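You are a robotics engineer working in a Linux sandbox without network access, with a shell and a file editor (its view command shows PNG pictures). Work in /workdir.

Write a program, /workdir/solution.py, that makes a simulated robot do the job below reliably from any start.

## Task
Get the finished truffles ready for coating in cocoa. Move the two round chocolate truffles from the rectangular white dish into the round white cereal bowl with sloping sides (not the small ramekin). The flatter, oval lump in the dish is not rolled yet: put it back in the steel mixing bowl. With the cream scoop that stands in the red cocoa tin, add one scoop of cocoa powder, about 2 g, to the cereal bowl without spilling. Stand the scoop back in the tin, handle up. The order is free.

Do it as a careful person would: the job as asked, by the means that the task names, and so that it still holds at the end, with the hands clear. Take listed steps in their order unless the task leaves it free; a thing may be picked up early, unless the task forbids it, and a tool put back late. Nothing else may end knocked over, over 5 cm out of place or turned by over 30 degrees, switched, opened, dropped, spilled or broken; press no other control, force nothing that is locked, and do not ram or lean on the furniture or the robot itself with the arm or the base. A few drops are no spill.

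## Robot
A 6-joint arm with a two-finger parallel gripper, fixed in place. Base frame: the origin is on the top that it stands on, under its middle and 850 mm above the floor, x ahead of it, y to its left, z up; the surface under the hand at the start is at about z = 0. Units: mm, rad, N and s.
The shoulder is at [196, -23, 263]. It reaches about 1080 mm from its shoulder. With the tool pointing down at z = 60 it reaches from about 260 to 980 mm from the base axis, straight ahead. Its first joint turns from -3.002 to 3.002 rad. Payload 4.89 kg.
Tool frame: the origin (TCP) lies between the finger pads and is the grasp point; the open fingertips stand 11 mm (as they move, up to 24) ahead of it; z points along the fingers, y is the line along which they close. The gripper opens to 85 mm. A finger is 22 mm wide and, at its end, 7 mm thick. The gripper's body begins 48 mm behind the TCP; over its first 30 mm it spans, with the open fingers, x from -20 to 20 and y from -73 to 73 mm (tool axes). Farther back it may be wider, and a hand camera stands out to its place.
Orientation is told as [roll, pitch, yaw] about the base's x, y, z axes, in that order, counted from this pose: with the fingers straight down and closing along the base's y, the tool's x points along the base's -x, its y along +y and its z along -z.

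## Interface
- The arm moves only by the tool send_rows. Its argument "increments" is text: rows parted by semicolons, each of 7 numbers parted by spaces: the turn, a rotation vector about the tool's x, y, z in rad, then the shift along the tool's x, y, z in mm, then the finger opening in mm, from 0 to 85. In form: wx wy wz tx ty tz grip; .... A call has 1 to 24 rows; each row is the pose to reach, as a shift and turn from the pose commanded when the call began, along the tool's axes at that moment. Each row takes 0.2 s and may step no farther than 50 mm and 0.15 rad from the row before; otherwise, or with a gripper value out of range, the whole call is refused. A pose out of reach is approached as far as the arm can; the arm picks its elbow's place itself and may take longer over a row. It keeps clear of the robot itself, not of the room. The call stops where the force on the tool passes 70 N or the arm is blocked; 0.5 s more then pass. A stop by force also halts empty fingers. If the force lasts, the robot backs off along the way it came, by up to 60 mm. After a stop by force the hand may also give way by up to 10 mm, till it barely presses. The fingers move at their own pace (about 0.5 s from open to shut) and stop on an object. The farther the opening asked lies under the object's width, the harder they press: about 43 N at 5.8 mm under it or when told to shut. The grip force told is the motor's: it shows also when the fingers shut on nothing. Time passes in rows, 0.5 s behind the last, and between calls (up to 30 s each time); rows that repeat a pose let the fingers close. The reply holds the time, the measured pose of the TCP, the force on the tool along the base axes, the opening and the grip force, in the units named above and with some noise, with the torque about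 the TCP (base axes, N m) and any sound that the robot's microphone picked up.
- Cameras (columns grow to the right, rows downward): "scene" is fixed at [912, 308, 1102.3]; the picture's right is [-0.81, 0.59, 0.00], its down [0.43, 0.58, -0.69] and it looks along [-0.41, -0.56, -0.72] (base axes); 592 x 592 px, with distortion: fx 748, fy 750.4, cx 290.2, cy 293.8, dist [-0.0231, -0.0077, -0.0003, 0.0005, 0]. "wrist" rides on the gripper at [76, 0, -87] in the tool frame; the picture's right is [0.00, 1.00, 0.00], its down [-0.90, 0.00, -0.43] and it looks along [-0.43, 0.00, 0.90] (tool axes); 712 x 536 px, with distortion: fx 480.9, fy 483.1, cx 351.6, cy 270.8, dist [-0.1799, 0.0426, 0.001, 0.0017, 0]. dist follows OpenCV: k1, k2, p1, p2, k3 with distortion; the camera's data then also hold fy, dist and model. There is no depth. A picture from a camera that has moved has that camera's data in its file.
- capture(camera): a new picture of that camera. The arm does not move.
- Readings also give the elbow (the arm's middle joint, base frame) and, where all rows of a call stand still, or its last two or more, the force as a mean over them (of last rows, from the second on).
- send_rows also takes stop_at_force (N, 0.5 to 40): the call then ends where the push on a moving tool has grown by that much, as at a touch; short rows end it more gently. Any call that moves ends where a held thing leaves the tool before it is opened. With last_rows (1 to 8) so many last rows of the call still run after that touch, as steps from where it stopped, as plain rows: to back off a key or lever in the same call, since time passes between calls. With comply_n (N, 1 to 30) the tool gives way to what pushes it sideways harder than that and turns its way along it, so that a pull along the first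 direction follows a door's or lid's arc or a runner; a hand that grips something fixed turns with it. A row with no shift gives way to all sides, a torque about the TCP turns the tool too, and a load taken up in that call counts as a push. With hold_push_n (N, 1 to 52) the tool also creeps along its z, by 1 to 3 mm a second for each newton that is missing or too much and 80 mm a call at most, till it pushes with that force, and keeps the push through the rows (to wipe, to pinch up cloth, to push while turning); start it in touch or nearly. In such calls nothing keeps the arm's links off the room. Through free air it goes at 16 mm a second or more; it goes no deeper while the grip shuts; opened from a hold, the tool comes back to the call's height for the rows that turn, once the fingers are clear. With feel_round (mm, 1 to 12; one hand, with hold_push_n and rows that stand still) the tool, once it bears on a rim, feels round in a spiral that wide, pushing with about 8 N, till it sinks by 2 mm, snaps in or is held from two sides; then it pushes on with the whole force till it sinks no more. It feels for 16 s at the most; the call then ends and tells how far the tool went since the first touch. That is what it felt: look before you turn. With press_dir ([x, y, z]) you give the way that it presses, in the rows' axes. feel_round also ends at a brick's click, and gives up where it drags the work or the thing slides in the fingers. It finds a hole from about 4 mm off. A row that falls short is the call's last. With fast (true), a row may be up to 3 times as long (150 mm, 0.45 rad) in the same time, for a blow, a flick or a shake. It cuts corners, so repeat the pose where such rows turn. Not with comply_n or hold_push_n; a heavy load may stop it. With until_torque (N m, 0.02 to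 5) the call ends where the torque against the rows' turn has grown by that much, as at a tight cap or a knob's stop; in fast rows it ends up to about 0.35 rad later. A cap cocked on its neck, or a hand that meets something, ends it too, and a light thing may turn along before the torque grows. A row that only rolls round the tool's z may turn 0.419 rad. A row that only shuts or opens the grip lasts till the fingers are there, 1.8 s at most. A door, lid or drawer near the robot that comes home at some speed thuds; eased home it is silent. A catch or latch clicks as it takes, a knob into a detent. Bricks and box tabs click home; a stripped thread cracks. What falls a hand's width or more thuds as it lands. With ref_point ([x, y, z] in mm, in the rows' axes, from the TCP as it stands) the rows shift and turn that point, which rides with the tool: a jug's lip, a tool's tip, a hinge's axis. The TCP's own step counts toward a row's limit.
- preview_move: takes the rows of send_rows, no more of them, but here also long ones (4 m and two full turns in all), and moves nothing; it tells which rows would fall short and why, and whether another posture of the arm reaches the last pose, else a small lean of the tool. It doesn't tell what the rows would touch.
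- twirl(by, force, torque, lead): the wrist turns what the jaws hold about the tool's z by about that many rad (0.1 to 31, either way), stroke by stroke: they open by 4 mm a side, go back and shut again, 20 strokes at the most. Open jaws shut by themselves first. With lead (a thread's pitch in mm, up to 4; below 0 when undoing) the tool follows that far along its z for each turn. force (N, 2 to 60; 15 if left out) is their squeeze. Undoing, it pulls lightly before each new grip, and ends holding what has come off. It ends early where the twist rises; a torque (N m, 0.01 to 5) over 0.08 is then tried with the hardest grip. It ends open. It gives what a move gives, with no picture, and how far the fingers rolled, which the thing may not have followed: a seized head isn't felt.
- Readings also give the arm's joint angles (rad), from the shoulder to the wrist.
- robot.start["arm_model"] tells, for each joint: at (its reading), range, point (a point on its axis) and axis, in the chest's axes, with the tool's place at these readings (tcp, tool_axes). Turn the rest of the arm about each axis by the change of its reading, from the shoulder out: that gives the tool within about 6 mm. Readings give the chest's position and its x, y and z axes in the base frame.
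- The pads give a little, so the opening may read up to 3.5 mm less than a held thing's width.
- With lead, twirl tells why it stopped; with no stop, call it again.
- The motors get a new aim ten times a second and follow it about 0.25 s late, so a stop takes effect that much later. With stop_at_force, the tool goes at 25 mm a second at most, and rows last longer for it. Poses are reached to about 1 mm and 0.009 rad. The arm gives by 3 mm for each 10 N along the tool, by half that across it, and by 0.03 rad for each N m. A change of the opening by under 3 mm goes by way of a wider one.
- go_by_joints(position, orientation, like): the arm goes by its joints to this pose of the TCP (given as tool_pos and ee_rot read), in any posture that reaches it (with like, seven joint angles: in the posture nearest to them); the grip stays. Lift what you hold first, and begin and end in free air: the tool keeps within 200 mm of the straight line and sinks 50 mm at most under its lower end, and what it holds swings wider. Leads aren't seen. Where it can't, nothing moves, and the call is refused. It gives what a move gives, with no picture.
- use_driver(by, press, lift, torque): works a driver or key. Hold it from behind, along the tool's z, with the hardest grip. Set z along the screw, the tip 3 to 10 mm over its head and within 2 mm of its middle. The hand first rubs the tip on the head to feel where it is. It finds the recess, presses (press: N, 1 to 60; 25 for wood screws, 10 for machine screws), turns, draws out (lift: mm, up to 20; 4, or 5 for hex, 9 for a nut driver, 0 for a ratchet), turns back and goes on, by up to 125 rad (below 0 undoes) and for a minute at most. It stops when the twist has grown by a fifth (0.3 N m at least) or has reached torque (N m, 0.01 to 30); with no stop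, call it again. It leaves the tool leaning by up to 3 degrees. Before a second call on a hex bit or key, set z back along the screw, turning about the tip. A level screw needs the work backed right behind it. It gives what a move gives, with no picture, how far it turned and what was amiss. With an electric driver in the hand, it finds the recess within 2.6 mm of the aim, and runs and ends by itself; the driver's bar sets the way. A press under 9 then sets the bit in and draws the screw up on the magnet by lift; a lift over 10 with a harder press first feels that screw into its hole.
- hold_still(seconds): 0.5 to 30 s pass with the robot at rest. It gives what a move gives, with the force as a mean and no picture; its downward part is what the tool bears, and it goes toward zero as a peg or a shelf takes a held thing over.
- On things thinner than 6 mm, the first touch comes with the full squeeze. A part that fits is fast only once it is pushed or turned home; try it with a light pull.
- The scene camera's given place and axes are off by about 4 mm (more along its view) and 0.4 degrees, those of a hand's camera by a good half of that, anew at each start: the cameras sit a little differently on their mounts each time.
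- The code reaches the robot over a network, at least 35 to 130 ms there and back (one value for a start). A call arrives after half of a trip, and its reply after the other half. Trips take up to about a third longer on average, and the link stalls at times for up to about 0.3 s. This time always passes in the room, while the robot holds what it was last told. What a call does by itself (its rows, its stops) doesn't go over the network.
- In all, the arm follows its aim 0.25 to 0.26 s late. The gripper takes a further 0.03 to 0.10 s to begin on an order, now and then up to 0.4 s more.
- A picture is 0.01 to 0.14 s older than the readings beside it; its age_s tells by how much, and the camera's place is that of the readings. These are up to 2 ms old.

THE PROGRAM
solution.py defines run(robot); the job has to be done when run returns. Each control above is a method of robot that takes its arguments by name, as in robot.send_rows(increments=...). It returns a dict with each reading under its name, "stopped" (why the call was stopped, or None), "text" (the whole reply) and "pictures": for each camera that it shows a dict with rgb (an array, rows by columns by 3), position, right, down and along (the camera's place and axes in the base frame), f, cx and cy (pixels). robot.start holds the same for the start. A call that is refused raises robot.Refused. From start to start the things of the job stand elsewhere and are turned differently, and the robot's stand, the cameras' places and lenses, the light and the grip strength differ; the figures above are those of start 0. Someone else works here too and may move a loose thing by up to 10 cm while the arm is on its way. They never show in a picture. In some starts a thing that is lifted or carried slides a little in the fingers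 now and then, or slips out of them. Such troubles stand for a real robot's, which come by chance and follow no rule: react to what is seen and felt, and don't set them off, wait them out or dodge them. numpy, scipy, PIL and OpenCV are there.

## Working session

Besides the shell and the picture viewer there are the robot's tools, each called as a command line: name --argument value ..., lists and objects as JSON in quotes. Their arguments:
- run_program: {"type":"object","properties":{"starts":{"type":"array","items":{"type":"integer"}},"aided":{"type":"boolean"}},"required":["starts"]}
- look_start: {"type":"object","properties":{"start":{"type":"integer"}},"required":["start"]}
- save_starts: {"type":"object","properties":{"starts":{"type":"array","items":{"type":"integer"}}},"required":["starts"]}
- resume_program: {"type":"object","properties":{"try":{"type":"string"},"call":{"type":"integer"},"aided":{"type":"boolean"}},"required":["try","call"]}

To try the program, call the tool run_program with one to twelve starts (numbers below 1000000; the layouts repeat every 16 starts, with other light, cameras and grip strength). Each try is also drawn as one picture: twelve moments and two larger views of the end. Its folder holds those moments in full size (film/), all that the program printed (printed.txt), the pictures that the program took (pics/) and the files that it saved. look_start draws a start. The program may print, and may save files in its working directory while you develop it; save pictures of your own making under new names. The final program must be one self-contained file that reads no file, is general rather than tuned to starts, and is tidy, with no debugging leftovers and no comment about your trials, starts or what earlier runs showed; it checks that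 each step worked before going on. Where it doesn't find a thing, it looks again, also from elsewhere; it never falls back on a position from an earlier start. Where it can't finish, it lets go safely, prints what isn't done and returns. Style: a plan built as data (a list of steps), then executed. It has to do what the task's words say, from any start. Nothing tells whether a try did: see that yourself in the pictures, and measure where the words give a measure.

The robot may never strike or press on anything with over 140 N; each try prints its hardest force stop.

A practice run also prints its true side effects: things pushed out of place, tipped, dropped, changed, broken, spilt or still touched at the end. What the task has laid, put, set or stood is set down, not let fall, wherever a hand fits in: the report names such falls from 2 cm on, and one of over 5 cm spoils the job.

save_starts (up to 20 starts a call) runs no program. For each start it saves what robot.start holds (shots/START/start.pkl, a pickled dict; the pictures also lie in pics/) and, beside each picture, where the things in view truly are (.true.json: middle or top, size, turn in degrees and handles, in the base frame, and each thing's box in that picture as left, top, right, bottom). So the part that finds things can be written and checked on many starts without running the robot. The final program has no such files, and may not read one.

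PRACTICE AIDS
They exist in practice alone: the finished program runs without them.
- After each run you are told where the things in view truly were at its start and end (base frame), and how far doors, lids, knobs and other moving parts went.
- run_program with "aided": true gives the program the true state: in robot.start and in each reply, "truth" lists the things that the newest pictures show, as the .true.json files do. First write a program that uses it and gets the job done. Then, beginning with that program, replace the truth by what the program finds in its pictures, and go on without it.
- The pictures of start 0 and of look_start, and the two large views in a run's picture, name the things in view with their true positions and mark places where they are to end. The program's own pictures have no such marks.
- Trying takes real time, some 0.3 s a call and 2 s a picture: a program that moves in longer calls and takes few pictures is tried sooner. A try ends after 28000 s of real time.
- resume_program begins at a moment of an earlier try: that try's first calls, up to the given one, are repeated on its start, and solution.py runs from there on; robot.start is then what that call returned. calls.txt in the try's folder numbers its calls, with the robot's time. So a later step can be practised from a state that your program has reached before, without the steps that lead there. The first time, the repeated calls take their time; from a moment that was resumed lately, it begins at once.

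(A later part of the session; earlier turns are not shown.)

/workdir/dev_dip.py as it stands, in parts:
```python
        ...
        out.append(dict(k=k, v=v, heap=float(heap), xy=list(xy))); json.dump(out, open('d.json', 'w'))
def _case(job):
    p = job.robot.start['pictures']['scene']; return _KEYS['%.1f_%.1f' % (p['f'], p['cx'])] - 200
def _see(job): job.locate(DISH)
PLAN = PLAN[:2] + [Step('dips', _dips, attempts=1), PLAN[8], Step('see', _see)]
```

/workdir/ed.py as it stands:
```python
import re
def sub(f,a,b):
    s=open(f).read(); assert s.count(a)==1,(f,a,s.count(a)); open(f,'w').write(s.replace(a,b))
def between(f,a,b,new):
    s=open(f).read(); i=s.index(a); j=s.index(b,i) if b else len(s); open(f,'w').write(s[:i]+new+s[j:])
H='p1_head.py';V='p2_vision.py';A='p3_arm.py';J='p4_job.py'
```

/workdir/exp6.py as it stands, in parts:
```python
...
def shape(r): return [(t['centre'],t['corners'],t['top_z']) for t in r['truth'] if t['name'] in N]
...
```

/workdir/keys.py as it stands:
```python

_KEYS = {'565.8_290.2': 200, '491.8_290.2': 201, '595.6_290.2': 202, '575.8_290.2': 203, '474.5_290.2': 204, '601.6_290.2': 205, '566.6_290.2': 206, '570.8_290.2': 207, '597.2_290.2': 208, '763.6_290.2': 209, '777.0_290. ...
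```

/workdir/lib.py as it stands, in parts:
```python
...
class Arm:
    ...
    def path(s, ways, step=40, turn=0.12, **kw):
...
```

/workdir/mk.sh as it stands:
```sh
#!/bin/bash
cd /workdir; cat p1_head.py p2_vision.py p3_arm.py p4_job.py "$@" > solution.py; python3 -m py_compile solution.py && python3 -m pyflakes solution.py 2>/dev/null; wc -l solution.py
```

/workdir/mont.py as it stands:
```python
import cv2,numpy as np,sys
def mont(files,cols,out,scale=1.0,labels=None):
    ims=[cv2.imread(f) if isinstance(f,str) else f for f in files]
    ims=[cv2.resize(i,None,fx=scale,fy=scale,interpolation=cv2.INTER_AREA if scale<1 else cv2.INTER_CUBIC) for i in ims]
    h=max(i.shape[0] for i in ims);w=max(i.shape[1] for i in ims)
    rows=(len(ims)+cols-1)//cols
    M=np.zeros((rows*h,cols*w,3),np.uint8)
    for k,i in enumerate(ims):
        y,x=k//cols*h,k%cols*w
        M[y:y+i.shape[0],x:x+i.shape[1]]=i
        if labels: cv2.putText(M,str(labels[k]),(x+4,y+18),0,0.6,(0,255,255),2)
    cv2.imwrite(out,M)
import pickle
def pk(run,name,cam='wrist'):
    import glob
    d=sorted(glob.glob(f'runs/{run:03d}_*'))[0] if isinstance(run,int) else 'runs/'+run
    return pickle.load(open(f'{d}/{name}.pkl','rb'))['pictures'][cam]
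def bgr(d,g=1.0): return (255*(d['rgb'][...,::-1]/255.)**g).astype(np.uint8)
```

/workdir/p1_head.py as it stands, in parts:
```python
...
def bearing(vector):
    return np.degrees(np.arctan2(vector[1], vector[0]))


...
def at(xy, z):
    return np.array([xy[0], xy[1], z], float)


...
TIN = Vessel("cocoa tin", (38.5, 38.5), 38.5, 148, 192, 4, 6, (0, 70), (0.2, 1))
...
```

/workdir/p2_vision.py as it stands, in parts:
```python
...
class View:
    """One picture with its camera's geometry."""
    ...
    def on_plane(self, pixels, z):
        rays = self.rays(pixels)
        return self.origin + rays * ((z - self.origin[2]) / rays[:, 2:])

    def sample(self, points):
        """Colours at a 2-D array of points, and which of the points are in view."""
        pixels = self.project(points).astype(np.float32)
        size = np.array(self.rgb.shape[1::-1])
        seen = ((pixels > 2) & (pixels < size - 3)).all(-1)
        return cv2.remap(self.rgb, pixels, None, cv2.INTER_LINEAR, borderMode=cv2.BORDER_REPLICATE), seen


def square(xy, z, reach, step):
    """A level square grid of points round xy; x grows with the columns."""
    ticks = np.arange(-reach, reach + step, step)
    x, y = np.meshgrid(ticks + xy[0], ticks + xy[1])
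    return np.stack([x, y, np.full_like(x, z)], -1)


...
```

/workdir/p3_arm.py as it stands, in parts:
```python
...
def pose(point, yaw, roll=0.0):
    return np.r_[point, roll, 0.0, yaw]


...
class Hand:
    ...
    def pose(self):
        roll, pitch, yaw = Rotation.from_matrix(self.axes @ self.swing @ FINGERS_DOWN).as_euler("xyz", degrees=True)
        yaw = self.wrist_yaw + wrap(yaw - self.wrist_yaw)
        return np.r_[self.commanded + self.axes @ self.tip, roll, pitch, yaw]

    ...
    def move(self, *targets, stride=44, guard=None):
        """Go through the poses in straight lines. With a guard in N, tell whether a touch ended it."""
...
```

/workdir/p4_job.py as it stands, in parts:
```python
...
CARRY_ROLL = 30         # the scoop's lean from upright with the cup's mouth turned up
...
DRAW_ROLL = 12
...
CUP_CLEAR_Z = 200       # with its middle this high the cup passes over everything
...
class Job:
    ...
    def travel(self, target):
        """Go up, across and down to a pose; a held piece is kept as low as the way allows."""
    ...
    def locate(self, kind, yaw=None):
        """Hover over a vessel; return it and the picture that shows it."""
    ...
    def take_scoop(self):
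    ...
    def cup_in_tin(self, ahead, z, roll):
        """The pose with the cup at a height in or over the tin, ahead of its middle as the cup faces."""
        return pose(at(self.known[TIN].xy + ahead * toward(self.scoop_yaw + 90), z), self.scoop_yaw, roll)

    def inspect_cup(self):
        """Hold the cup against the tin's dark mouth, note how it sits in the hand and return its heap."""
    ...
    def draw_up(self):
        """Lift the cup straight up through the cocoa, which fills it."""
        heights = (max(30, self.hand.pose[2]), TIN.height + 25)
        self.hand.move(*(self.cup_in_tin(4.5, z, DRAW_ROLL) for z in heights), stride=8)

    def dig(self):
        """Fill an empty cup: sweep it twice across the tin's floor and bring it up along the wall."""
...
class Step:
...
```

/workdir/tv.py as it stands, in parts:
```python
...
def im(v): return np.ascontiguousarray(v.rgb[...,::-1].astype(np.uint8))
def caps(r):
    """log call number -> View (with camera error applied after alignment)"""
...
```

View /workdir/v/c.png

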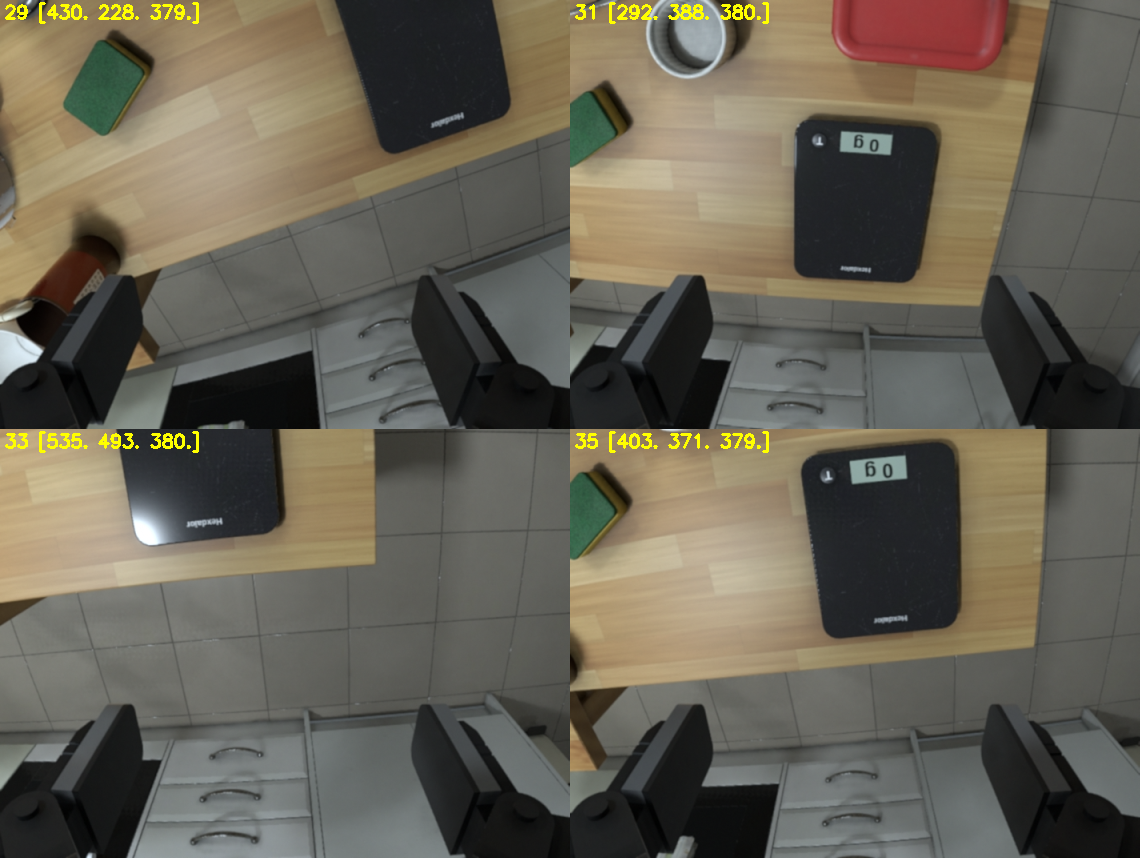

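```bash
cd /workdir && python3 - <<'EOF'
from tv import *
C=caps('022_start210'); v=C[35]
P=np.array([[803,456],[957,442],[960,625],[825,638],[878,470]])-[570,429]
print(v.on_plane(P/0.8,18).round())
EOF
cat > dev_scale.py <<'EOF'

import pickle
def _scale(job):
    h = job.hand; out = []
    for k in range(2):
        if k == 0: job.take_scoop(); job.draw_up()
        else: job.locate(TIN, job.scoop_yaw); job.inspect_cup(); job.dig()
        heap = job.inspect_cup(); out.append(float(heap)); json.dump(out, open('d.json', 'w'))
        h.move(job.cup_in_tin(4.5, CUP_CLEAR_Z, CARRY_ROLL), stride=10)
        xy = job.known[TIN].xy + [-70, 480 + 50 * k]; yaw = bearing(xy) - 5
        job.travel(pose(at(xy, 200), yaw, 30))
        h.move(pose(at(xy, 80), yaw, 30), stride=16)
        h.move(pose(at(xy, 80), yaw, -45), stride=16); h.robot.hold_still(seconds=0.5)
        h.move(pose(at(xy, 80), yaw, 30), pose(at(xy, 200), yaw, 30), stride=20)
        h.move(pose(at(job.known[TIN].xy + [-70, 520], 120), 0, 0), stride=20); h.robot.hold_still(seconds=2)
        pickle.dump((h.robot.capture(camera='wrist')['pictures']['wrist'], job.known[TIN].xy), open(f'scale{k}.pkl', 'wb'))
        h.move(pose(at(xy, 200), 0, 30), stride=20)
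PLAN = PLAN[:2] + [Step('scale', _scale, attempts=1), PLAN[8]]
EOF
./mk.sh dev.py keys.py dev_scale.py
```

```text
[[312. 331.  18.]
 [313. 497.  18.]
 [528. 498.  18.]
 [527. 326.  18.]
 [336. 410.  18.]]
1165 solution.py
```

run_program --starts '[210,211,212,213]'

```text
start 210: the program ran to its end; ended at 189 s after 75 calls; force stops 0; side effects: spilled 5 ml or g; something was spilt; picture: runs/025_start210/film.png
truly, at the start (base frame, mm): chocolate truffle middle [688.0, -488.0, 20.0]; cereal bowl middle [628.0, -304.0, 34.0], turned -97.0 degrees; chocolate truffle middle [683.0, -538.0, 21.0]; truffle mix lump middle [633.0, -586.0, 16.0]; steel mixing bowl middle [151.0, -516.0, 55.0], turned 85.0 degrees; cream scoop middle [507.0, -100.0, 96.0], turned 180.0 degrees; red cocoa tin middle [530.0, -100.0, 74.0], turned -90.0 degrees; wooden spatula middle [366.0, -199.0, 85.0], turned 10.0 degrees; food processor bowl middle [333.0, -211.0, 73.0], turned -155.0 degrees; chocolate truffle mix middle [148.0, -514.0, 17.0]
truly, at the end (base frame, mm): chocolate truffle middle [688.0, -488.0, 20.0]; cereal bowl middle [628.0, -304.0, 34.0], turned -97.0 degrees; chocolate truffle middle [683.0, -538.0, 21.0]; truffle mix lump middle [633.0, -586.0, 16.0]; steel mixing bowl middle [151.0, -516.0, 55.0], turned 85.0 degrees; cream scoop middle [512.0, -101.0, 97.0], turned 179.0 degrees; red cocoa tin middle [530.0, -100.0, 74.0], turned -90.0 degrees; wooden spatula middle [366.0, -199.0, 85.0], turned 10.0 degrees; food processor bowl middle [333.0, -211.0, 73.0], turned -155.0 degrees; sponge middle [330.0, 50.0, 16.0]; teaspoon middle [190.0, 50.0, 7.0], turned -75.0 degrees
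truly, parts that move: kitchen scale tare button slides from 0 (shut) to 2 (open) mm: -0 at the start, -0 to -0 on the way, -0 at the end
All done.

start 211: the program ran to its end; ended at 192 s after 75 calls; force stops 0; side effects: spilled 5 ml or g; something was spilt; picture: runs/025_start211/film.png
truly, at the start (base frame, mm): chocolate truffle middle [688.0, -537.0, 20.0]; cereal bowl middle [684.0, -234.0, 34.0], turned -177.0 degrees; chocolate truffle middle [683.0, -587.0, 21.0]; truffle mix lump middle [633.0, -636.0, 16.0]; steel mixing bowl middle [342.0, -577.0, 55.0], turned 94.0 degrees; cream scoop middle [507.0, -150.0, 96.0], turned 180.0 degrees; red cocoa tin middle [530.0, -150.0, 74.0], turned -90.0 degrees; wooden spatula middle [367.0, -249.0, 85.0], turned 10.0 degrees; food processor bowl middle [333.0, -261.0, 73.0], turned -155.0 degrees
truly, at the end (base frame, mm): chocolate truffle middle [688.0, -537.0, 20.0]; cereal bowl middle [684.0, -234.0, 34.0], turned -177.0 degrees; chocolate truffle middle [683.0, -587.0, 21.0]; truffle mix lump middle [633.0, -636.0, 16.0]; steel mixing bowl middle [342.0, -577.0, 55.0], turned 94.0 degrees; cream scoop middle [513.0, -150.0, 96.0], turned 180.0 degrees; red cocoa tin middle [530.0, -150.0, 74.0], turned -90.0 degrees; wooden spatula middle [367.0, -249.0, 85.0], turned 10.0 degrees; food processor bowl middle [333.0, -261.0, 73.0], turned -155.0 degrees; sponge middle [330.0, 0.0, 16.0]; teaspoon middle [190.0, 0.0, 7.0], turned -75.0 degrees
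truly, parts that move: kitchen scale tare button slides from 0 (shut) to 2 (open) mm: -0 at the start, -0 to -0 on the way, -0 at the end
All done.

start 212: the program ran to its end; ended at 188 s after 73 calls; force stops 0; side effects: spilled 5 ml or g; something was spilt; picture: runs/025_start212/film.png
truly, at the start (base frame, mm): chocolate truffle middle [688.0, -437.0, 20.0]; cereal bowl middle [634.0, -244.0, 34.0], turned -19.0 degrees; chocolate truffle middle [683.0, -487.0, 21.0]; truffle mix lump middle [633.0, -536.0, 16.0]; steel mixing bowl middle [161.0, -498.0, 55.0], turned -23.0 degrees; cream scoop middle [507.0, -50.0, 96.0], turned 180.0 degrees; red cocoa tin middle [530.0, -50.0, 74.0], turned -90.0 degrees; cocoa tin top [530.0, -50.0, 4.0], turned -90.0 degrees; wooden spatula middle [367.0, -149.0, 85.0], turned 10.0 degrees; food processor bowl middle [333.0, -161.0, 73.0], turned -155.0 degrees
truly, at the end (base frame, mm): chocolate truffle middle [688.0, -437.0, 20.0]; cereal bowl middle [634.0, -244.0, 34.0], turned -19.0 degrees; chocolate truffle middle [683.0, -487.0, 21.0]; truffle mix lump middle [633.0, -536.0, 16.0]; steel mixing bowl middle [161.0, -498.0, 55.0], turned -23.0 degrees; cream scoop middle [511.0, -49.0, 97.0], turned 179.0 degrees; red cocoa tin middle [530.0, -50.0, 74.0], turned -90.0 degrees; wooden spatula middle [367.0, -149.0, 85.0], turned 10.0 degrees; food processor bowl middle [333.0, -161.0, 73.0], turned -155.0 degrees; sponge middle [330.0, 100.0, 16.0]; teaspoon middle [190.0, 100.0, 7.0], turned -75.0 degrees
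truly, parts that move: kitchen scale tare button slides from 0 (shut) to 2 (open) mm: -0 at the start, -0 to -0 on the way, -0 at the end
All done.

start 213: the program ran to its end; ended at 186 s after 73 calls; force stops 0; side effects: spilled 5 ml or g; something was spilt; picture: runs/025_start213/film.png
truly, at the start (base frame, mm): chocolate truffle middle [688.0, -438.0, 20.0]; cereal bowl middle [647.0, -232.0, 34.0], turned 53.0 degrees; chocolate truffle middle [683.0, -488.0, 21.0]; truffle mix lump middle [633.0, -536.0, 16.0]; steel mixing bowl middle [304.0, -524.0, 55.0], turned 94.0 degrees; cream scoop middle [507.0, -50.0, 96.0], turned 180.0 degrees; red cocoa tin middle [530.0, -50.0, 74.0], turned -90.0 degrees; wooden spatula middle [366.0, -149.0, 85.0], turned 10.0 degrees; food processor bowl middle [333.0, -161.0, 73.0], turned -155.0 degrees; sponge middle [330.0, 100.0, 16.0]
truly, at the end (base frame, mm): chocolate truffle middle [688.0, -438.0, 20.0]; cereal bowl middle [647.0, -232.0, 34.0], turned 53.0 degrees; chocolate truffle middle [683.0, -488.0, 21.0]; truffle mix lump middle [633.0, -536.0, 16.0]; steel mixing bowl middle [304.0, -524.0, 55.0], turned 94.0 degrees; cream scoop middle [511.0, -51.0, 97.0], turned -176.0 degrees; red cocoa tin middle [530.0, -50.0, 74.0], turned -90.0 degrees; wooden spatula middle [366.0, -149.0, 85.0], turned 10.0 degrees; food processor bowl middle [333.0, -161.0, 73.0], turned -155.0 degrees; sponge middle [330.0, 100.0, 16.0]; teaspoon middle [190.0, 100.0, 7.0], turned -75.0 degrees
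truly, parts that move: kitchen scale tare button slides from 0 (shut) to 2 (open) mm: -0 at the start, -0 to -0 on the way, -0 at the end
All done.
```

```bash
cd /workdir && cat > sc.py <<'EOF'
from tv import *
from mont import mont
o=[];lab=[]
for d in sorted(glob.glob(f'runs/{sys.argv[1]}_start*')):
    H=json.load(open(d+'/d.json'))
    for k in range(len(H)):
        if not os.path.exists(f'{d}/scale{k}.pkl'): continue
        p,xy=pickle.load(open(f'{d}/scale{k}.pkl','rb')); v=View(p)
        g=square(xy+[-110,515],18,110,0.8)
        o.append(np.ascontiguousarray(np.rot90((255*(v.sample(g)[0]/255)**0.7)[::-1,:,::-1].astype(np.uint8),1))); lab.append(f'{d[14:]} {k} h{H[k]:.0f}')
mont(o,int(sys.argv[2]),'v/a.png',float(sys.argv[3]),lab)
EOF
python3 sc.py 025 4 1.0
```

```text
(no output)
```

View /workdir/v/a.png

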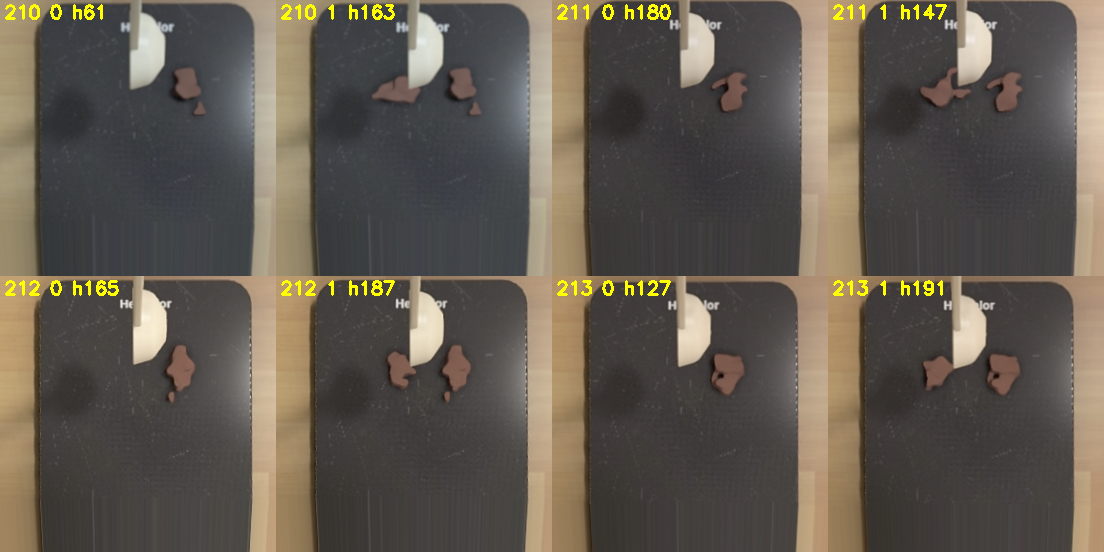

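```bash
cd /workdir && python3 - <<'EOF'
from ed import *
sub('dev_scale.py',"h.move(pose(at(job.known[TIN].xy + [-70, 520], 120), 0, 0), stride=20)","h.move(pose(at(job.known[TIN].xy + [-135, 560], 130), 0, 0), stride=20)")
sub('dev_scale.py',"    h = job.hand; out = []\n","    global DRAW_ROLL\n    h = job.hand; out = []; DRAW_ROLL = (12, 5)[_case(job) % 2]\n")
sub('dev_scale.py',"PLAN =","def _case(job):\n    p = job.robot.start['pictures']['scene']; return _KEYS['%.1f_%.1f' % (p['f'], p['cx'])] - 200\nPLAN =")
EOF
./mk.sh dev.py keys.py dev_scale.py
```

```text
1168 solution.py
```

run_program --starts '[200,201,202,203,204,205,206,207,208,209,214,215]'

```text
start 200: the program ran to its end; ended at 186 s after 73 calls; force stops 0; side effects: spilled 5 ml or g; something was spilt; picture: runs/026_start200/film.png
truly, at the start (base frame, mm): chocolate truffle middle [688.0, -537.0, 20.0]; cereal bowl middle [612.0, -327.0, 34.0], turned -156.0 degrees; chocolate truffle middle [683.0, -587.0, 21.0]; truffle mix lump middle [633.0, -636.0, 16.0]; steel mixing bowl middle [247.0, -613.0, 55.0], turned 6.0 degrees; cream scoop middle [507.0, -150.0, 96.0], turned 180.0 degrees; red cocoa tin middle [530.0, -150.0, 74.0], turned -90.0 degrees; chocolate truffle mix middle [249.0, -610.0, 17.0]; food processor bowl middle [333.0, -261.0, 73.0], turned -155.0 degrees; wooden spatula middle [367.0, -249.0, 85.0], turned 10.0 degrees
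truly, at the end (base frame, mm): chocolate truffle middle [688.0, -537.0, 20.0]; cereal bowl middle [612.0, -327.0, 34.0], turned -156.0 degrees; chocolate truffle middle [683.0, -587.0, 21.0]; truffle mix lump middle [633.0, -636.0, 16.0]; steel mixing bowl middle [247.0, -613.0, 55.0], turned 6.0 degrees; cream scoop middle [512.0, -151.0, 97.0], turned 179.0 degrees; red cocoa tin middle [530.0, -150.0, 74.0], turned -90.0 degrees; wooden spatula middle [367.0, -249.0, 85.0], turned 10.0 degrees; food processor bowl middle [333.0, -261.0, 73.0], turned -155.0 degrees; sponge middle [330.0, 0.0, 16.0]; teaspoon middle [190.0, 0.0, 7.0], turned -75.0 degrees
truly, parts that move: kitchen scale tare button slides from 0 (shut) to 2 (open) mm: -0 at the start, -0 to -0 on the way, -0 at the end
All done.

start 201: the program ran to its end; ended at 199 s after 78 calls; force stops 0; side effects: spilled 6 ml or g; something was spilt; picture: runs/026_start201/film.png
truly, at the start (base frame, mm): chocolate truffle middle [688.0, -487.0, 20.0]; cereal bowl middle [635.0, -264.0, 34.0], turned -164.0 degrees; chocolate truffle middle [683.0, -537.0, 21.0]; truffle mix lump middle [633.0, -586.0, 16.0]; steel mixing bowl middle [320.0, -583.0, 55.0], turned 89.0 degrees; cream scoop middle [507.0, -100.0, 96.0], turned 180.0 degrees; red cocoa tin middle [530.0, -100.0, 74.0], turned -90.0 degrees; wooden spatula middle [367.0, -199.0, 85.0], turned 10.0 degrees; food processor bowl middle [333.0, -211.0, 73.0], turned -155.0 degrees; chocolate truffle mix middle [317.0, -581.0, 17.0]
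truly, at the end (base frame, mm): chocolate truffle middle [688.0, -487.0, 20.0]; cereal bowl middle [635.0, -264.0, 34.0], turned -164.0 degrees; chocolate truffle middle [683.0, -537.0, 21.0]; truffle mix lump middle [633.0, -586.0, 16.0]; steel mixing bowl middle [320.0, -583.0, 55.0], turned 89.0 degrees; cream scoop middle [514.0, -101.0, 97.0], turned -179.0 degrees; red cocoa tin middle [531.0, -100.0, 74.0], turned -90.0 degrees; wooden spatula middle [367.0, -199.0, 85.0], turned 10.0 degrees; food processor bowl middle [333.0, -211.0, 73.0], turned -155.0 degrees; sponge middle [330.0, 50.0, 16.0]; teaspoon middle [190.0, 50.0, 7.0], turned -75.0 degrees
truly, parts that move: kitchen scale tare button slides from 0 (shut) to 2 (open) mm: -0 at the start, -0 to -0 on the way, -0 at the end
All done.

start 202: the program ran to its end; ended at 191 s after 75 calls; force stops 0; side effects: spilled 5 ml or g; something was spilt; picture: runs/026_start202/film.png
truly, at the start (base frame, mm): chocolate truffle middle [688.0, -538.0, 20.0]; cereal bowl middle [615.0, -355.0, 34.0], turned 13.0 degrees; chocolate truffle middle [683.0, -588.0, 21.0]; truffle mix lump middle [633.0, -636.0, 16.0]; steel mixing bowl middle [283.0, -599.0, 55.0], turned 97.0 degrees; cream scoop middle [507.0, -150.0, 96.0], turned 180.0 degrees; red cocoa tin middle [530.0, -150.0, 74.0], turned -90.0 degrees; wooden spatula middle [366.0, -249.0, 85.0], turned 10.0 degrees; food processor bowl middle [333.0, -261.0, 73.0], turned -155.0 degrees; sponge middle [330.0, 0.0, 16.0]
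truly, at the end (base frame, mm): chocolate truffle middle [688.0, -538.0, 20.0]; cereal bowl middle [615.0, -355.0, 34.0], turned 13.0 degrees; chocolate truffle middle [683.0, -588.0, 21.0]; truffle mix lump middle [633.0, -636.0, 16.0]; steel mixing bowl middle [283.0, -599.0, 55.0], turned 97.0 degrees; cream scoop middle [513.0, -149.0, 96.0], turned -179.0 degrees; red cocoa tin middle [530.0, -150.0, 74.0], turned -90.0 degrees; wooden spatula middle [366.0, -249.0, 85.0], turned 10.0 degrees; food processor bowl middle [333.0, -261.0, 73.0], turned -155.0 degrees; sponge middle [330.0, 0.0, 16.0]; teaspoon middle [190.0, 0.0, 7.0], turned -75.0 degrees
truly, parts that move: kitchen scale tare button slides from 0 (shut) to 2 (open) mm: -0 at the start, -0 to -0 on the way, -0 at the end
All done.

start 203: the program ran to its end; ended at 188 s after 74 calls; force stops 0; side effects: spilled 5 ml or g; something was spilt; picture: runs/026_start203/film.png
truly, at the start (base frame, mm): chocolate truffle middle [688.0, -437.0, 20.0]; cereal bowl middle [667.0, -243.0, 34.0], turned 84.0 degrees; chocolate truffle middle [683.0, -487.0, 21.0]; truffle mix lump middle [633.0, -536.0, 16.0]; steel mixing bowl middle [285.0, -509.0, 55.0], turned -75.0 degrees; cream scoop middle [507.0, -50.0, 96.0], turned 180.0 degrees; red cocoa tin middle [530.0, -50.0, 74.0], turned -90.0 degrees; cocoa tin top [530.0, -50.0, 4.0], turned -90.0 degrees; wooden spatula middle [367.0, -149.0, 85.0], turned 10.0 degrees; food processor bowl middle [333.0, -161.0, 73.0], turned -155.0 degrees
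truly, at the end (base frame, mm): chocolate truffle middle [688.0, -437.0, 20.0]; cereal bowl middle [667.0, -243.0, 34.0], turned 84.0 degrees; chocolate truffle middle [683.0, -487.0, 21.0]; truffle mix lump middle [633.0, -536.0, 16.0]; steel mixing bowl middle [285.0, -509.0, 55.0], turned -75.0 degrees; cream scoop middle [509.0, -51.0, 98.0], turned -178.0 degrees; red cocoa tin middle [530.0, -50.0, 74.0], turned -90.0 degrees; wooden spatula middle [367.0, -149.0, 85.0], turned 10.0 degrees; food processor bowl middle [333.0, -161.0, 73.0], turned -155.0 degrees; sponge middle [330.0, 100.0, 16.0]; teaspoon middle [190.0, 100.0, 7.0], turned -75.0 degrees
truly, parts that move: kitchen scale tare button slides from 0 (shut) to 2 (open) mm: -0 at the start, -0 to -0 on the way, -0 at the end
All done.

start 204: the program ran to its end; ended at 196 s after 77 calls; force stops 0; side effects: spilled 5 ml or g; something was spilt; picture: runs/026_start204/film.png
truly, at the start (base frame, mm): chocolate truffle middle [688.0, -487.0, 20.0]; cereal bowl middle [587.0, -306.0, 34.0], turned -104.0 degrees; chocolate truffle middle [683.0, -537.0, 21.0]; truffle mix lump middle [633.0, -586.0, 16.0]; steel mixing bowl middle [298.0, -585.0, 55.0], turned -70.0 degrees; cream scoop middle [507.0, -100.0, 96.0], turned 180.0 degrees; red cocoa tin middle [530.0, -100.0, 74.0], turned -90.0 degrees; cocoa tin top [530.0, -100.0, 4.0], turned -90.0 degrees; wooden spatula middle [367.0, -199.0, 85.0], turned 10.0 degrees; sponge middle [330.0, 50.0, 16.0]; food processor bowl middle [333.0, -211.0, 73.0], turned -155.0 degrees
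truly, at the end (base frame, mm): chocolate truffle middle [688.0, -487.0, 20.0]; cereal bowl middle [587.0, -306.0, 34.0], turned -104.0 degrees; chocolate truffle middle [683.0, -537.0, 21.0]; truffle mix lump middle [633.0, -586.0, 16.0]; steel mixing bowl middle [298.0, -585.0, 55.0], turned -70.0 degrees; cream scoop middle [511.0, -101.0, 98.0], turned -177.0 degrees; red cocoa tin middle [530.0, -100.0, 74.0], turned -90.0 degrees; wooden spatula middle [367.0, -199.0, 85.0], turned 10.0 degrees; food processor bowl middle [333.0, -211.0, 73.0], turned -155.0 degrees; sponge middle [330.0, 50.0, 16.0]; teaspoon middle [190.0, 50.0, 7.0], turned -75.0 degrees
truly, parts that move: kitchen scale tare button slides from 0 (shut) to 2 (open) mm: -0 at the start, -0 to -0 on the way, -0 at the end
All done.

start 205: the program ran to its end; ended at 198 s after 78 calls; force stops 0; side effects: spilled 5 ml or g; something was spilt; picture: runs/026_start205/film.png
truly, at the start (base frame, mm): chocolate truffle middle [688.0, -488.0, 20.0]; cereal bowl middle [597.0, -264.0, 34.0], turned 133.0 degrees; chocolate truffle middle [683.0, -538.0, 21.0]; truffle mix lump middle [633.0, -586.0, 16.0]; steel mixing bowl middle [313.0, -552.0, 55.0], turned -67.0 degrees; cream scoop middle [507.0, -100.0, 96.0], turned 180.0 degrees; red cocoa tin middle [530.0, -100.0, 74.0], turned -90.0 degrees; cocoa tin top [530.0, -100.0, 4.0], turned -90.0 degrees; wooden spatula middle [366.0, -199.0, 85.0], turned 10.0 degrees
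truly, at the end (base frame, mm): chocolate truffle middle [688.0, -488.0, 20.0]; cereal bowl middle [597.0, -264.0, 34.0], turned 133.0 degrees; chocolate truffle middle [683.0, -538.0, 21.0]; truffle mix lump middle [633.0, -586.0, 16.0]; steel mixing bowl middle [313.0, -552.0, 55.0], turned -67.0 degrees; cream scoop middle [508.0, -99.0, 97.0], turned 177.0 degrees; red cocoa tin middle [530.0, -100.0, 74.0], turned -90.0 degrees; wooden spatula middle [366.0, -199.0, 85.0], turned 10.0 degrees; food processor bowl middle [333.0, -211.0, 73.0], turned -155.0 degrees; sponge middle [330.0, 50.0, 16.0]; teaspoon middle [190.0, 50.0, 7.0], turned -75.0 degrees
truly, parts that move: kitchen scale tare button slides from 0 (shut) to 2 (open) mm: -0 at the start, -0 to -0 on the way, -0 at the end
All done.

start 206: the program ran to its end; ended at 185 s after 73 calls; force stops 0; side effects: spilled 5 ml or g; something was spilt; picture: runs/026_start206/film.png
truly, at the start (base frame, mm): chocolate truffle middle [688.0, -487.0, 20.0]; cereal bowl middle [571.0, -263.0, 34.0], turned 99.0 degrees; chocolate truffle middle [683.0, -537.0, 21.0]; truffle mix lump middle [633.0, -586.0, 16.0]; steel mixing bowl middle [316.0, -599.0, 55.0], turned -101.0 degrees; cream scoop middle [507.0, -100.0, 96.0], turned 180.0 degrees; red cocoa tin middle [530.0, -100.0, 74.0], turned -90.0 degrees; wooden spatula middle [367.0, -199.0, 85.0], turned 10.0 degrees; food processor bowl middle [333.0, -211.0, 73.0], turned -155.0 degrees
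truly, at the end (base frame, mm): chocolate truffle middle [688.0, -487.0, 20.0]; cereal bowl middle [571.0, -263.0, 34.0], turned 99.0 degrees; chocolate truffle middle [683.0, -537.0, 21.0]; truffle mix lump middle [633.0, -586.0, 16.0]; steel mixing bowl middle [316.0, -599.0, 55.0], turned -101.0 degrees; cream scoop middle [508.0, -101.0, 97.0], turned 176.0 degrees; red cocoa tin middle [530.0, -100.0, 74.0], turned -90.0 degrees; wooden spatula middle [367.0, -199.0, 85.0], turned 10.0 degrees; food processor bowl middle [333.0, -211.0, 73.0], turned -155.0 degrees; sponge middle [330.0, 50.0, 16.0]; teaspoon middle [190.0, 50.0, 7.0], turned -75.0 degrees
truly, parts that move: kitchen scale tare button slides from 0 (shut) to 2 (open) mm: -0 at the start, -0 to -0 on the way, -0 at the end
All done.

start 207: the program ran to its end; ended at 196 s after 76 calls; force stops 0; side effects: spilled 4 ml or g; something was spilt; picture: runs/026_start207/film.png
truly, at the start (base frame, mm): chocolate truffle middle [688.0, -488.0, 20.0]; cereal bowl middle [647.0, -324.0, 34.0], turned -80.0 degrees; chocolate truffle middle [683.0, -538.0, 21.0]; truffle mix lump middle [633.0, -586.0, 16.0]; steel mixing bowl middle [165.0, -553.0, 55.0], turned 97.0 degrees; cream scoop middle [507.0, -100.0, 96.0], turned 180.0 degrees; red cocoa tin middle [530.0, -100.0, 74.0], turned -90.0 degrees; cocoa tin top [530.0, -100.0, 4.0], turned -90.0 degrees; chocolate truffle mix middle [162.0, -552.0, 17.0]
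truly, at the end (base frame, mm): chocolate truffle middle [688.0, -488.0, 20.0]; cereal bowl middle [647.0, -324.0, 34.0], turned -80.0 degrees; chocolate truffle middle [683.0, -538.0, 21.0]; truffle mix lump middle [633.0, -586.0, 16.0]; steel mixing bowl middle [165.0, -553.0, 55.0], turned 97.0 degrees; cream scoop middle [510.0, -97.0, 98.0], turned -180.0 degrees; red cocoa tin middle [529.0, -100.0, 74.0], turned -90.0 degrees; wooden spatula middle [366.0, -199.0, 85.0], turned 10.0 degrees; food processor bowl middle [333.0, -211.0, 73.0], turned -155.0 degrees; sponge middle [330.0, 50.0, 16.0]; teaspoon middle [190.0, 50.0, 7.0], turned -75.0 degrees
truly, parts that move: kitchen scale tare button slides from 0 (shut) to 2 (open) mm: -0 at the start, -0 to -0 on the way, -0 at the end
All done.

start 208: the program ran to its end; ended at 85 s after 38 calls; force stops 0; side effects: none; picture: runs/026_start208/film.png
truly, at the start (base frame, mm): chocolate truffle middle [688.0, -537.0, 20.0]; cereal bowl middle [636.0, -379.0, 34.0], turned 5.0 degrees; chocolate truffle middle [683.0, -587.0, 21.0]; truffle mix lump middle [633.0, -636.0, 16.0]; steel mixing bowl middle [248.0, -574.0, 55.0], turned 81.0 degrees; cream scoop middle [507.0, -150.0, 96.0], turned 180.0 degrees; red cocoa tin middle [530.0, -150.0, 74.0], turned -90.0 degrees; sponge middle [330.0, 0.0, 16.0]; wooden spatula middle [367.0, -249.0, 85.0], turned 10.0 degrees
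truly, at the end (base frame, mm): chocolate truffle middle [688.0, -537.0, 20.0]; cereal bowl middle [636.0, -379.0, 34.0], turned 5.0 degrees; chocolate truffle middle [683.0, -587.0, 21.0]; truffle mix lump middle [633.0, -636.0, 16.0]; steel mixing bowl middle [248.0, -574.0, 55.0], turned 81.0 degrees; cream scoop middle [508.0, -148.0, 100.0], turned 175.0 degrees; red cocoa tin middle [530.0, -153.0, 76.0], turned -89.0 degrees; wooden spatula middle [367.0, -249.0, 85.0], turned 10.0 degrees; food processor bowl middle [333.0, -261.0, 73.0], turned -155.0 degrees; sponge middle [330.0, 0.0, 16.0]; teaspoon middle [190.0, 0.0, 7.0], turned -75.0 degrees
scale: the cocoa tin is not where it was
Not done: scale

start 209: the program ran to its end; ended at 195 s after 76 calls; force stops 0; side effects: spilled 5 ml or g; something was spilt; picture: runs/026_start209/film.png
truly, at the start (base frame, mm): chocolate truffle middle [688.0, -537.0, 20.0]; cereal bowl middle [686.0, -288.0, 34.0], turned -8.0 degrees; chocolate truffle middle [683.0, -587.0, 21.0]; truffle mix lump middle [633.0, -636.0, 16.0]; steel mixing bowl middle [280.0, -658.0, 55.0], turned 179.0 degrees; cream scoop middle [507.0, -150.0, 96.0], turned 180.0 degrees; red cocoa tin middle [530.0, -150.0, 74.0], turned -90.0 degrees; wooden spatula middle [367.0, -249.0, 85.0], turned 10.0 degrees; food processor bowl middle [333.0, -261.0, 73.0], turned -155.0 degrees; chocolate truffle mix middle [278.0, -661.0, 17.0]
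truly, at the end (base frame, mm): chocolate truffle middle [688.0, -537.0, 20.0]; cereal bowl middle [686.0, -288.0, 34.0], turned -8.0 degrees; chocolate truffle middle [683.0, -587.0, 21.0]; truffle mix lump middle [633.0, -636.0, 16.0]; steel mixing bowl middle [280.0, -658.0, 55.0], turned 179.0 degrees; cream scoop middle [506.0, -152.0, 98.0], turned -176.0 degrees; red cocoa tin middle [530.0, -150.0, 74.0], turned -90.0 degrees; wooden spatula middle [367.0, -249.0, 85.0], turned 10.0 degrees; food processor bowl middle [333.0, -261.0, 73.0], turned -155.0 degrees; sponge middle [330.0, 0.0, 16.0]; teaspoon middle [190.0, 0.0, 7.0], turned -75.0 degrees
truly, parts that move: kitchen scale tare button slides from 0 (shut) to 2 (open) mm: -0 at the start, -0 to -0 on the way, -0 at the end
All done.

start 214: the program ran to its end; ended at 191 s after 75 calls; force stops 0; side effects: spilled 5 ml or g; something was spilt; picture: runs/026_start214/film.png
truly, at the start (base frame, mm): chocolate truffle middle [688.0, -487.0, 20.0]; cereal bowl middle [662.0, -291.0, 34.0], turned -153.0 degrees; chocolate truffle middle [683.0, -537.0, 21.0]; truffle mix lump middle [633.0, -586.0, 16.0]; steel mixing bowl middle [161.0, -523.0, 55.0], turned 172.0 degrees; cream scoop middle [507.0, -100.0, 96.0], turned 180.0 degrees; red cocoa tin middle [530.0, -100.0, 74.0], turned -90.0 degrees; wooden spatula middle [367.0, -199.0, 85.0], turned 10.0 degrees; food processor bowl middle [333.0, -211.0, 73.0], turned -155.0 degrees; white ceramic dish middle [637.0, -574.0, 26.0], turned -91.0 degrees
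truly, at the end (base frame, mm): chocolate truffle middle [688.0, -487.0, 20.0]; cereal bowl middle [662.0, -291.0, 34.0], turned -153.0 degrees; chocolate truffle middle [683.0, -537.0, 21.0]; truffle mix lump middle [633.0, -586.0, 16.0]; steel mixing bowl middle [161.0, -523.0, 55.0], turned 172.0 degrees; cream scoop middle [511.0, -99.0, 98.0], turned 178.0 degrees; red cocoa tin middle [530.0, -100.0, 74.0], turned -90.0 degrees; wooden spatula middle [367.0, -199.0, 85.0], turned 10.0 degrees; food processor bowl middle [333.0, -211.0, 73.0], turned -155.0 degrees; sponge middle [330.0, 50.0, 16.0]; teaspoon middle [190.0, 50.0, 7.0], turned -75.0 degrees
truly, parts that move: kitchen scale tare button slides from 0 (shut) to 2 (open) mm: -0 at the start, -0 to -0 on the way, -0 at the end
All done.

start 215: the program ran to its end; ended at 191 s after 74 calls; force stops 0; side effects: spilled 5 ml or g; something was spilt; picture: runs/026_start215/film.png
truly, at the start (base frame, mm): chocolate truffle middle [688.0, -488.0, 20.0]; cereal bowl middle [589.0, -316.0, 34.0], turned -106.0 degrees; chocolate truffle middle [683.0, -538.0, 21.0]; truffle mix lump middle [633.0, -586.0, 16.0]; steel mixing bowl middle [169.0, -560.0, 55.0], turned 145.0 degrees; cream scoop middle [507.0, -100.0, 96.0], turned 180.0 degrees; red cocoa tin middle [530.0, -100.0, 74.0], turned -90.0 degrees
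truly, at the end (base frame, mm): chocolate truffle middle [688.0, -488.0, 20.0]; cereal bowl middle [589.0, -316.0, 34.0], turned -106.0 degrees; chocolate truffle middle [683.0, -538.0, 21.0]; truffle mix lump middle [633.0, -586.0, 16.0]; steel mixing bowl middle [169.0, -560.0, 55.0], turned 145.0 degrees; cream scoop middle [512.0, -102.0, 97.0], turned -180.0 degrees; red cocoa tin middle [529.0, -100.0, 74.0], turned -90.0 degrees; wooden spatula middle [366.0, -199.0, 85.0], turned 10.0 degrees; food processor bowl middle [333.0, -211.0, 73.0], turned -155.0 degrees; sponge middle [330.0, 50.0, 16.0]; teaspoon middle [190.0, 50.0, 7.0], turned -75.0 degrees
truly, parts that move: kitchen scale tare button slides from 0 (shut) to 2 (open) mm: -0 at the start, -0 to -0 on the way, -0 at the end
All done.
```

```bash
cd /workdir && sed -n '/== scale/,$p' runs/026_start208/log.txt | cut -c1-230; python3 sc.py 026 6 0.8; cat > t21.py <<'EOF'
from tv import *
from mont import mont
C=caps('026_start208')
ks=[k for k,v in C.items() if v.rgb.shape[0]!=v.rgb.shape[1]][4:]
mont([im(C[k]) for k in ks],4,'v/c.png',0.5,[f'{k} {C[k].tcp.round()}' for k in ks])
EOF
python3 t21.py
```

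```text
== scale
8 28.6 [542.7, -164.4, 269.1] [  0.2   0.2 -61.1] c 85.0 w 85.1 0.0 F [-0.1, -0.4, 0.0] rows 13  
9 capture wrist
    find_vessel cocoa tin [ 529.1 -148.7] s0.998
    find_ring [ 522.44 -118.6   170.22] -32.49 0.51
10 32.1 [516.7, -88.0, 255.5] [  0.1  -0.1 -77.3] c 85.0 w 85.1 0.1 F [0.5, -0.3, 0.0] rows 5  
11 capture wrist
    confirm cocoa tin [ 0.1 -0.4] 0.93
    find_ring [ 491.74 -148.65  171.09] -4.41 0.58
12 38.4 [468.7, -149.0, 254.8] [-0.1  0.3 -0.4] c 85.0 w 85.1 0.0 F [0.4, 0.2, -0.6] rows 13  
13 capture wrist
    confirm cocoa tin [ 0.6 -1.2] 0.95
    find_ring [ 492.03 -149.44  168.4 ] 0.53 0.75
14 44.9 [469.5, -150.9, 253.3] [ 14.8   0.1 -89.3] c 40.0 w 39.6 0.1 F [-0.1, -0.6, -0.2] rows 15  
15 capture wrist
    confirm cocoa tin [ 0.6 -0.7] 0.94
16 49.2 [488.8, -148.4, 180.5] [ 15.   -0.2 -89.8] c 40.0 w 39.6 0.1 F [0.8, 0.2, 0.3] rows 18 3 
17 50.8 [488.8, -148.4, 180.9] [ 15.1  -0.2 -89.8] c 0.0 w 8.3 34.9 F [1.0, 0.1, 0.5] rows 3  
18 55.8 [498.0, -149.5, 329.6] [ 11.9   0.  -89.4] c 0.0 w 8.3 35.0 F [0.1, 1.8, -0.6] rows 22  
19 57.2 [478.6, -140.0, 334.6] [ 14.8  -0.5 -89.4] c 0.0 w 8.3 35.0 F [-0.3, 0.1, 0.3] rows 4  
20 capture wrist
    confirm cocoa tin [3.  6.1] 0.96
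21 58.5 [478.6, -140.0, 334.6] [ 14.8  -0.5 -89.4] c 0.0 w 8.3 34.2 F [-0.3, 0.6, -0.6] rows 3  
22 59.9 [479.2, -140.7, 357.0] [ 14.8  -0.5 -89.4] c 0.0 w 8.3 35.1 F [-0.1, -0.7, -0.5] rows 4  
== stand the scoop back in the tin
23 61.7 [447.9, -149.8, 340.2] [ 30.2  -0.5 -89.9] c 0.0 w 8.3 35.1 F [-0.3, 0.2, -0.9] rows 6  
24 capture wrist
    find_vessel cocoa tin [ 532.6 -142.1] s0.996
25 63.8 [483.0, -134.7, 338.4] [ 15.   -0.4 -89.3] c 0.0 w 8.3 34.9 F [-0.9, -0.3, -0.6] rows 7  
26 capture wrist
    confirm cocoa tin [-0.3 -0. ] 0.98
    find_cup [  0.11   0.91 162.  ]
    heap_on_cup 91.0
27 65.2 [491.4, -142.8, 333.3] [ 14.    0.1 -89.8] c 0.0 w 8.3 35.1 F [-0.3, 0.9, 0.2] rows 3  
28 69.0 [497.2, -142.3, 267.1] [ 14.    0.  -89.3] c 0.0 w 8.3 34.5 F [0.6, 1.0, -0.2] rows 16 3 
29 capture wrist
    confirm cocoa tin [-0.4 -0.6] 0.98
30 73.7 [497.0, -143.1, 182.3] [ 14.2   0.  -89.3] c 0.0 w 8.3 34.8 F [1.1, -0.2, 1.9] rows 20 3 stopped in row 20: the force on the tool changed by as much as was asked; the commanded pose now lies on the row's line, as far along
31 capture wrist
    confirm cocoa tin [ 1.7 -0.9] 0.57
32 75.2 [497.0, -143.1, 181.3] [ 14.2   0.  -89.3] c 30.0 w 30.4 0.0 F [0.0, -0.6, -0.8] rows 3  
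33 77.4 [478.7, -143.6, 254.8] [ 14.1   0.  -89.3] c 30.0 w 30.4 0.1 F [0.2, -0.3, -0.3] rows 8  
34 79.0 [478.8, -143.6, 254.7] [ 14.1   0.  -89.3] c 85.0 w 85.4 0.1 F [0.7, -0.4, -0.3] rows 3  
35 81.0 [540.0, -153.1, 268.1] [  0.1   0.  -59.9] c 85.0 w 85.4 0.0 F [0.1, -0.7, -0.8] rows 7  
36 capture wrist
    find_vessel cocoa tin [ 528.5 -149.6] s1.016
    find_ring [ 505.39 -132.47  170.41] -61.57 0.44
37 84.4 [481.0, -114.1, 254.9] [  0.   -0.2 -36.7] c 85.0 w 85.4 0.0 F [0.2, -0.2, 0.3] rows 6  
38 capture wrist
    confirm cocoa tin [ 1.2 -0.7] 0.98
    find_ring [ 489.01 -143.86  172.67] 3.61 0.68Traceback (most recent call last):
  File "/workdir/sc.py", line 5, in <module>
    H=json.load(open(d+'/d.json'))
                ~~~~^^^^^^^^^^^^^
FileNotFoundError: [Errno 2] No such file or directory: 'runs/026_start208/d.json'
```

View /workdir/v/a.png

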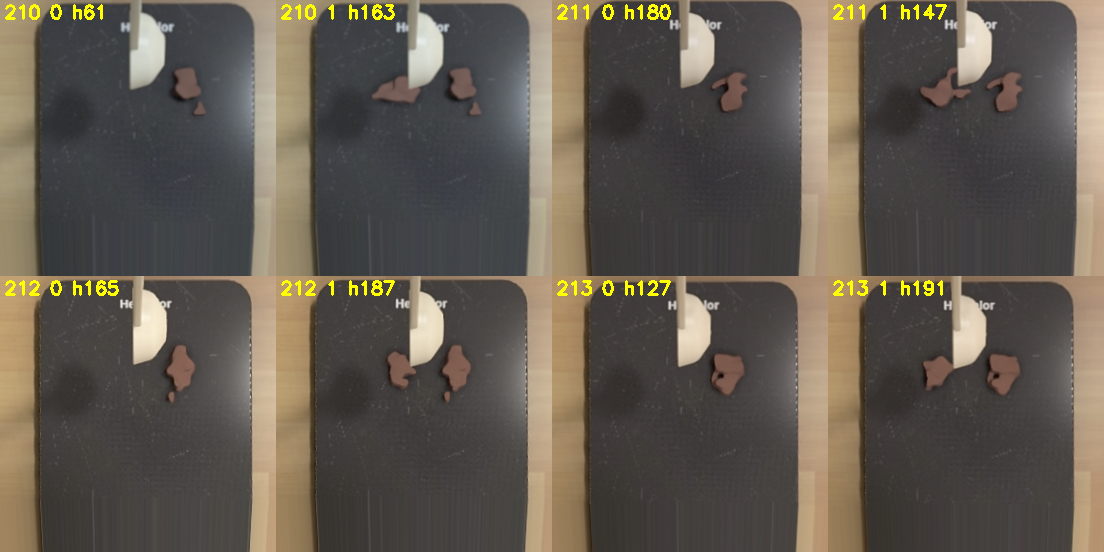

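View /workdir/v/c.png

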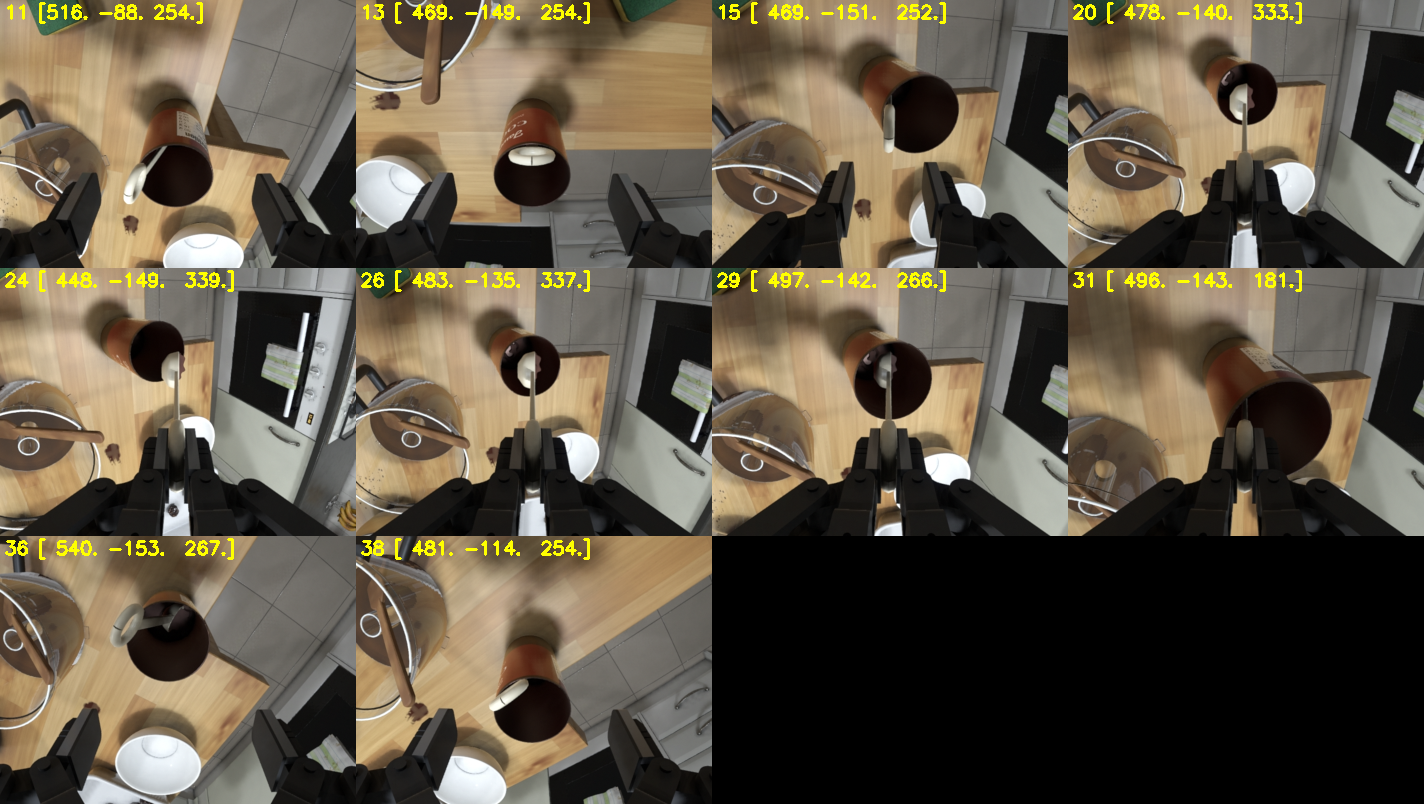

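```bash
cd /workdir && sed -i "s/^    H=json.load/    if not os.path.exists(d+'\/d.json'): continue\n    H=json.load/" sc.py && python3 sc.py 026 6 0.8; ls runs/026_start208/film; cat > t22.py <<'EOF'
from tv import *
from mont import mont
fs=sorted(glob.glob('runs/026_start208/film/*.png'))
print([cv2.imread(f).shape for f in fs][:3])
o=[cv2.imread(f) for f in fs[:12]]
h,w=o[0].shape[:2]
mont([i[int(h*.62):int(h*.95),int(w*.38):int(w*.7)] for i in o],6,'v/c.png',1.3,[os.path.basename(f) for f in fs])
EOF
python3 t22.py
```

```text
00_0s.png
01_13s.png
02_18s.png
03_29s.png
04_38s.png
05_45s.png
06_51s.png
07_57s.png
08_64s.png
09_75s.png
10_81s.png
11_85s.png
[(400, 640, 3), (400, 640, 3), (400, 640, 3)]
```

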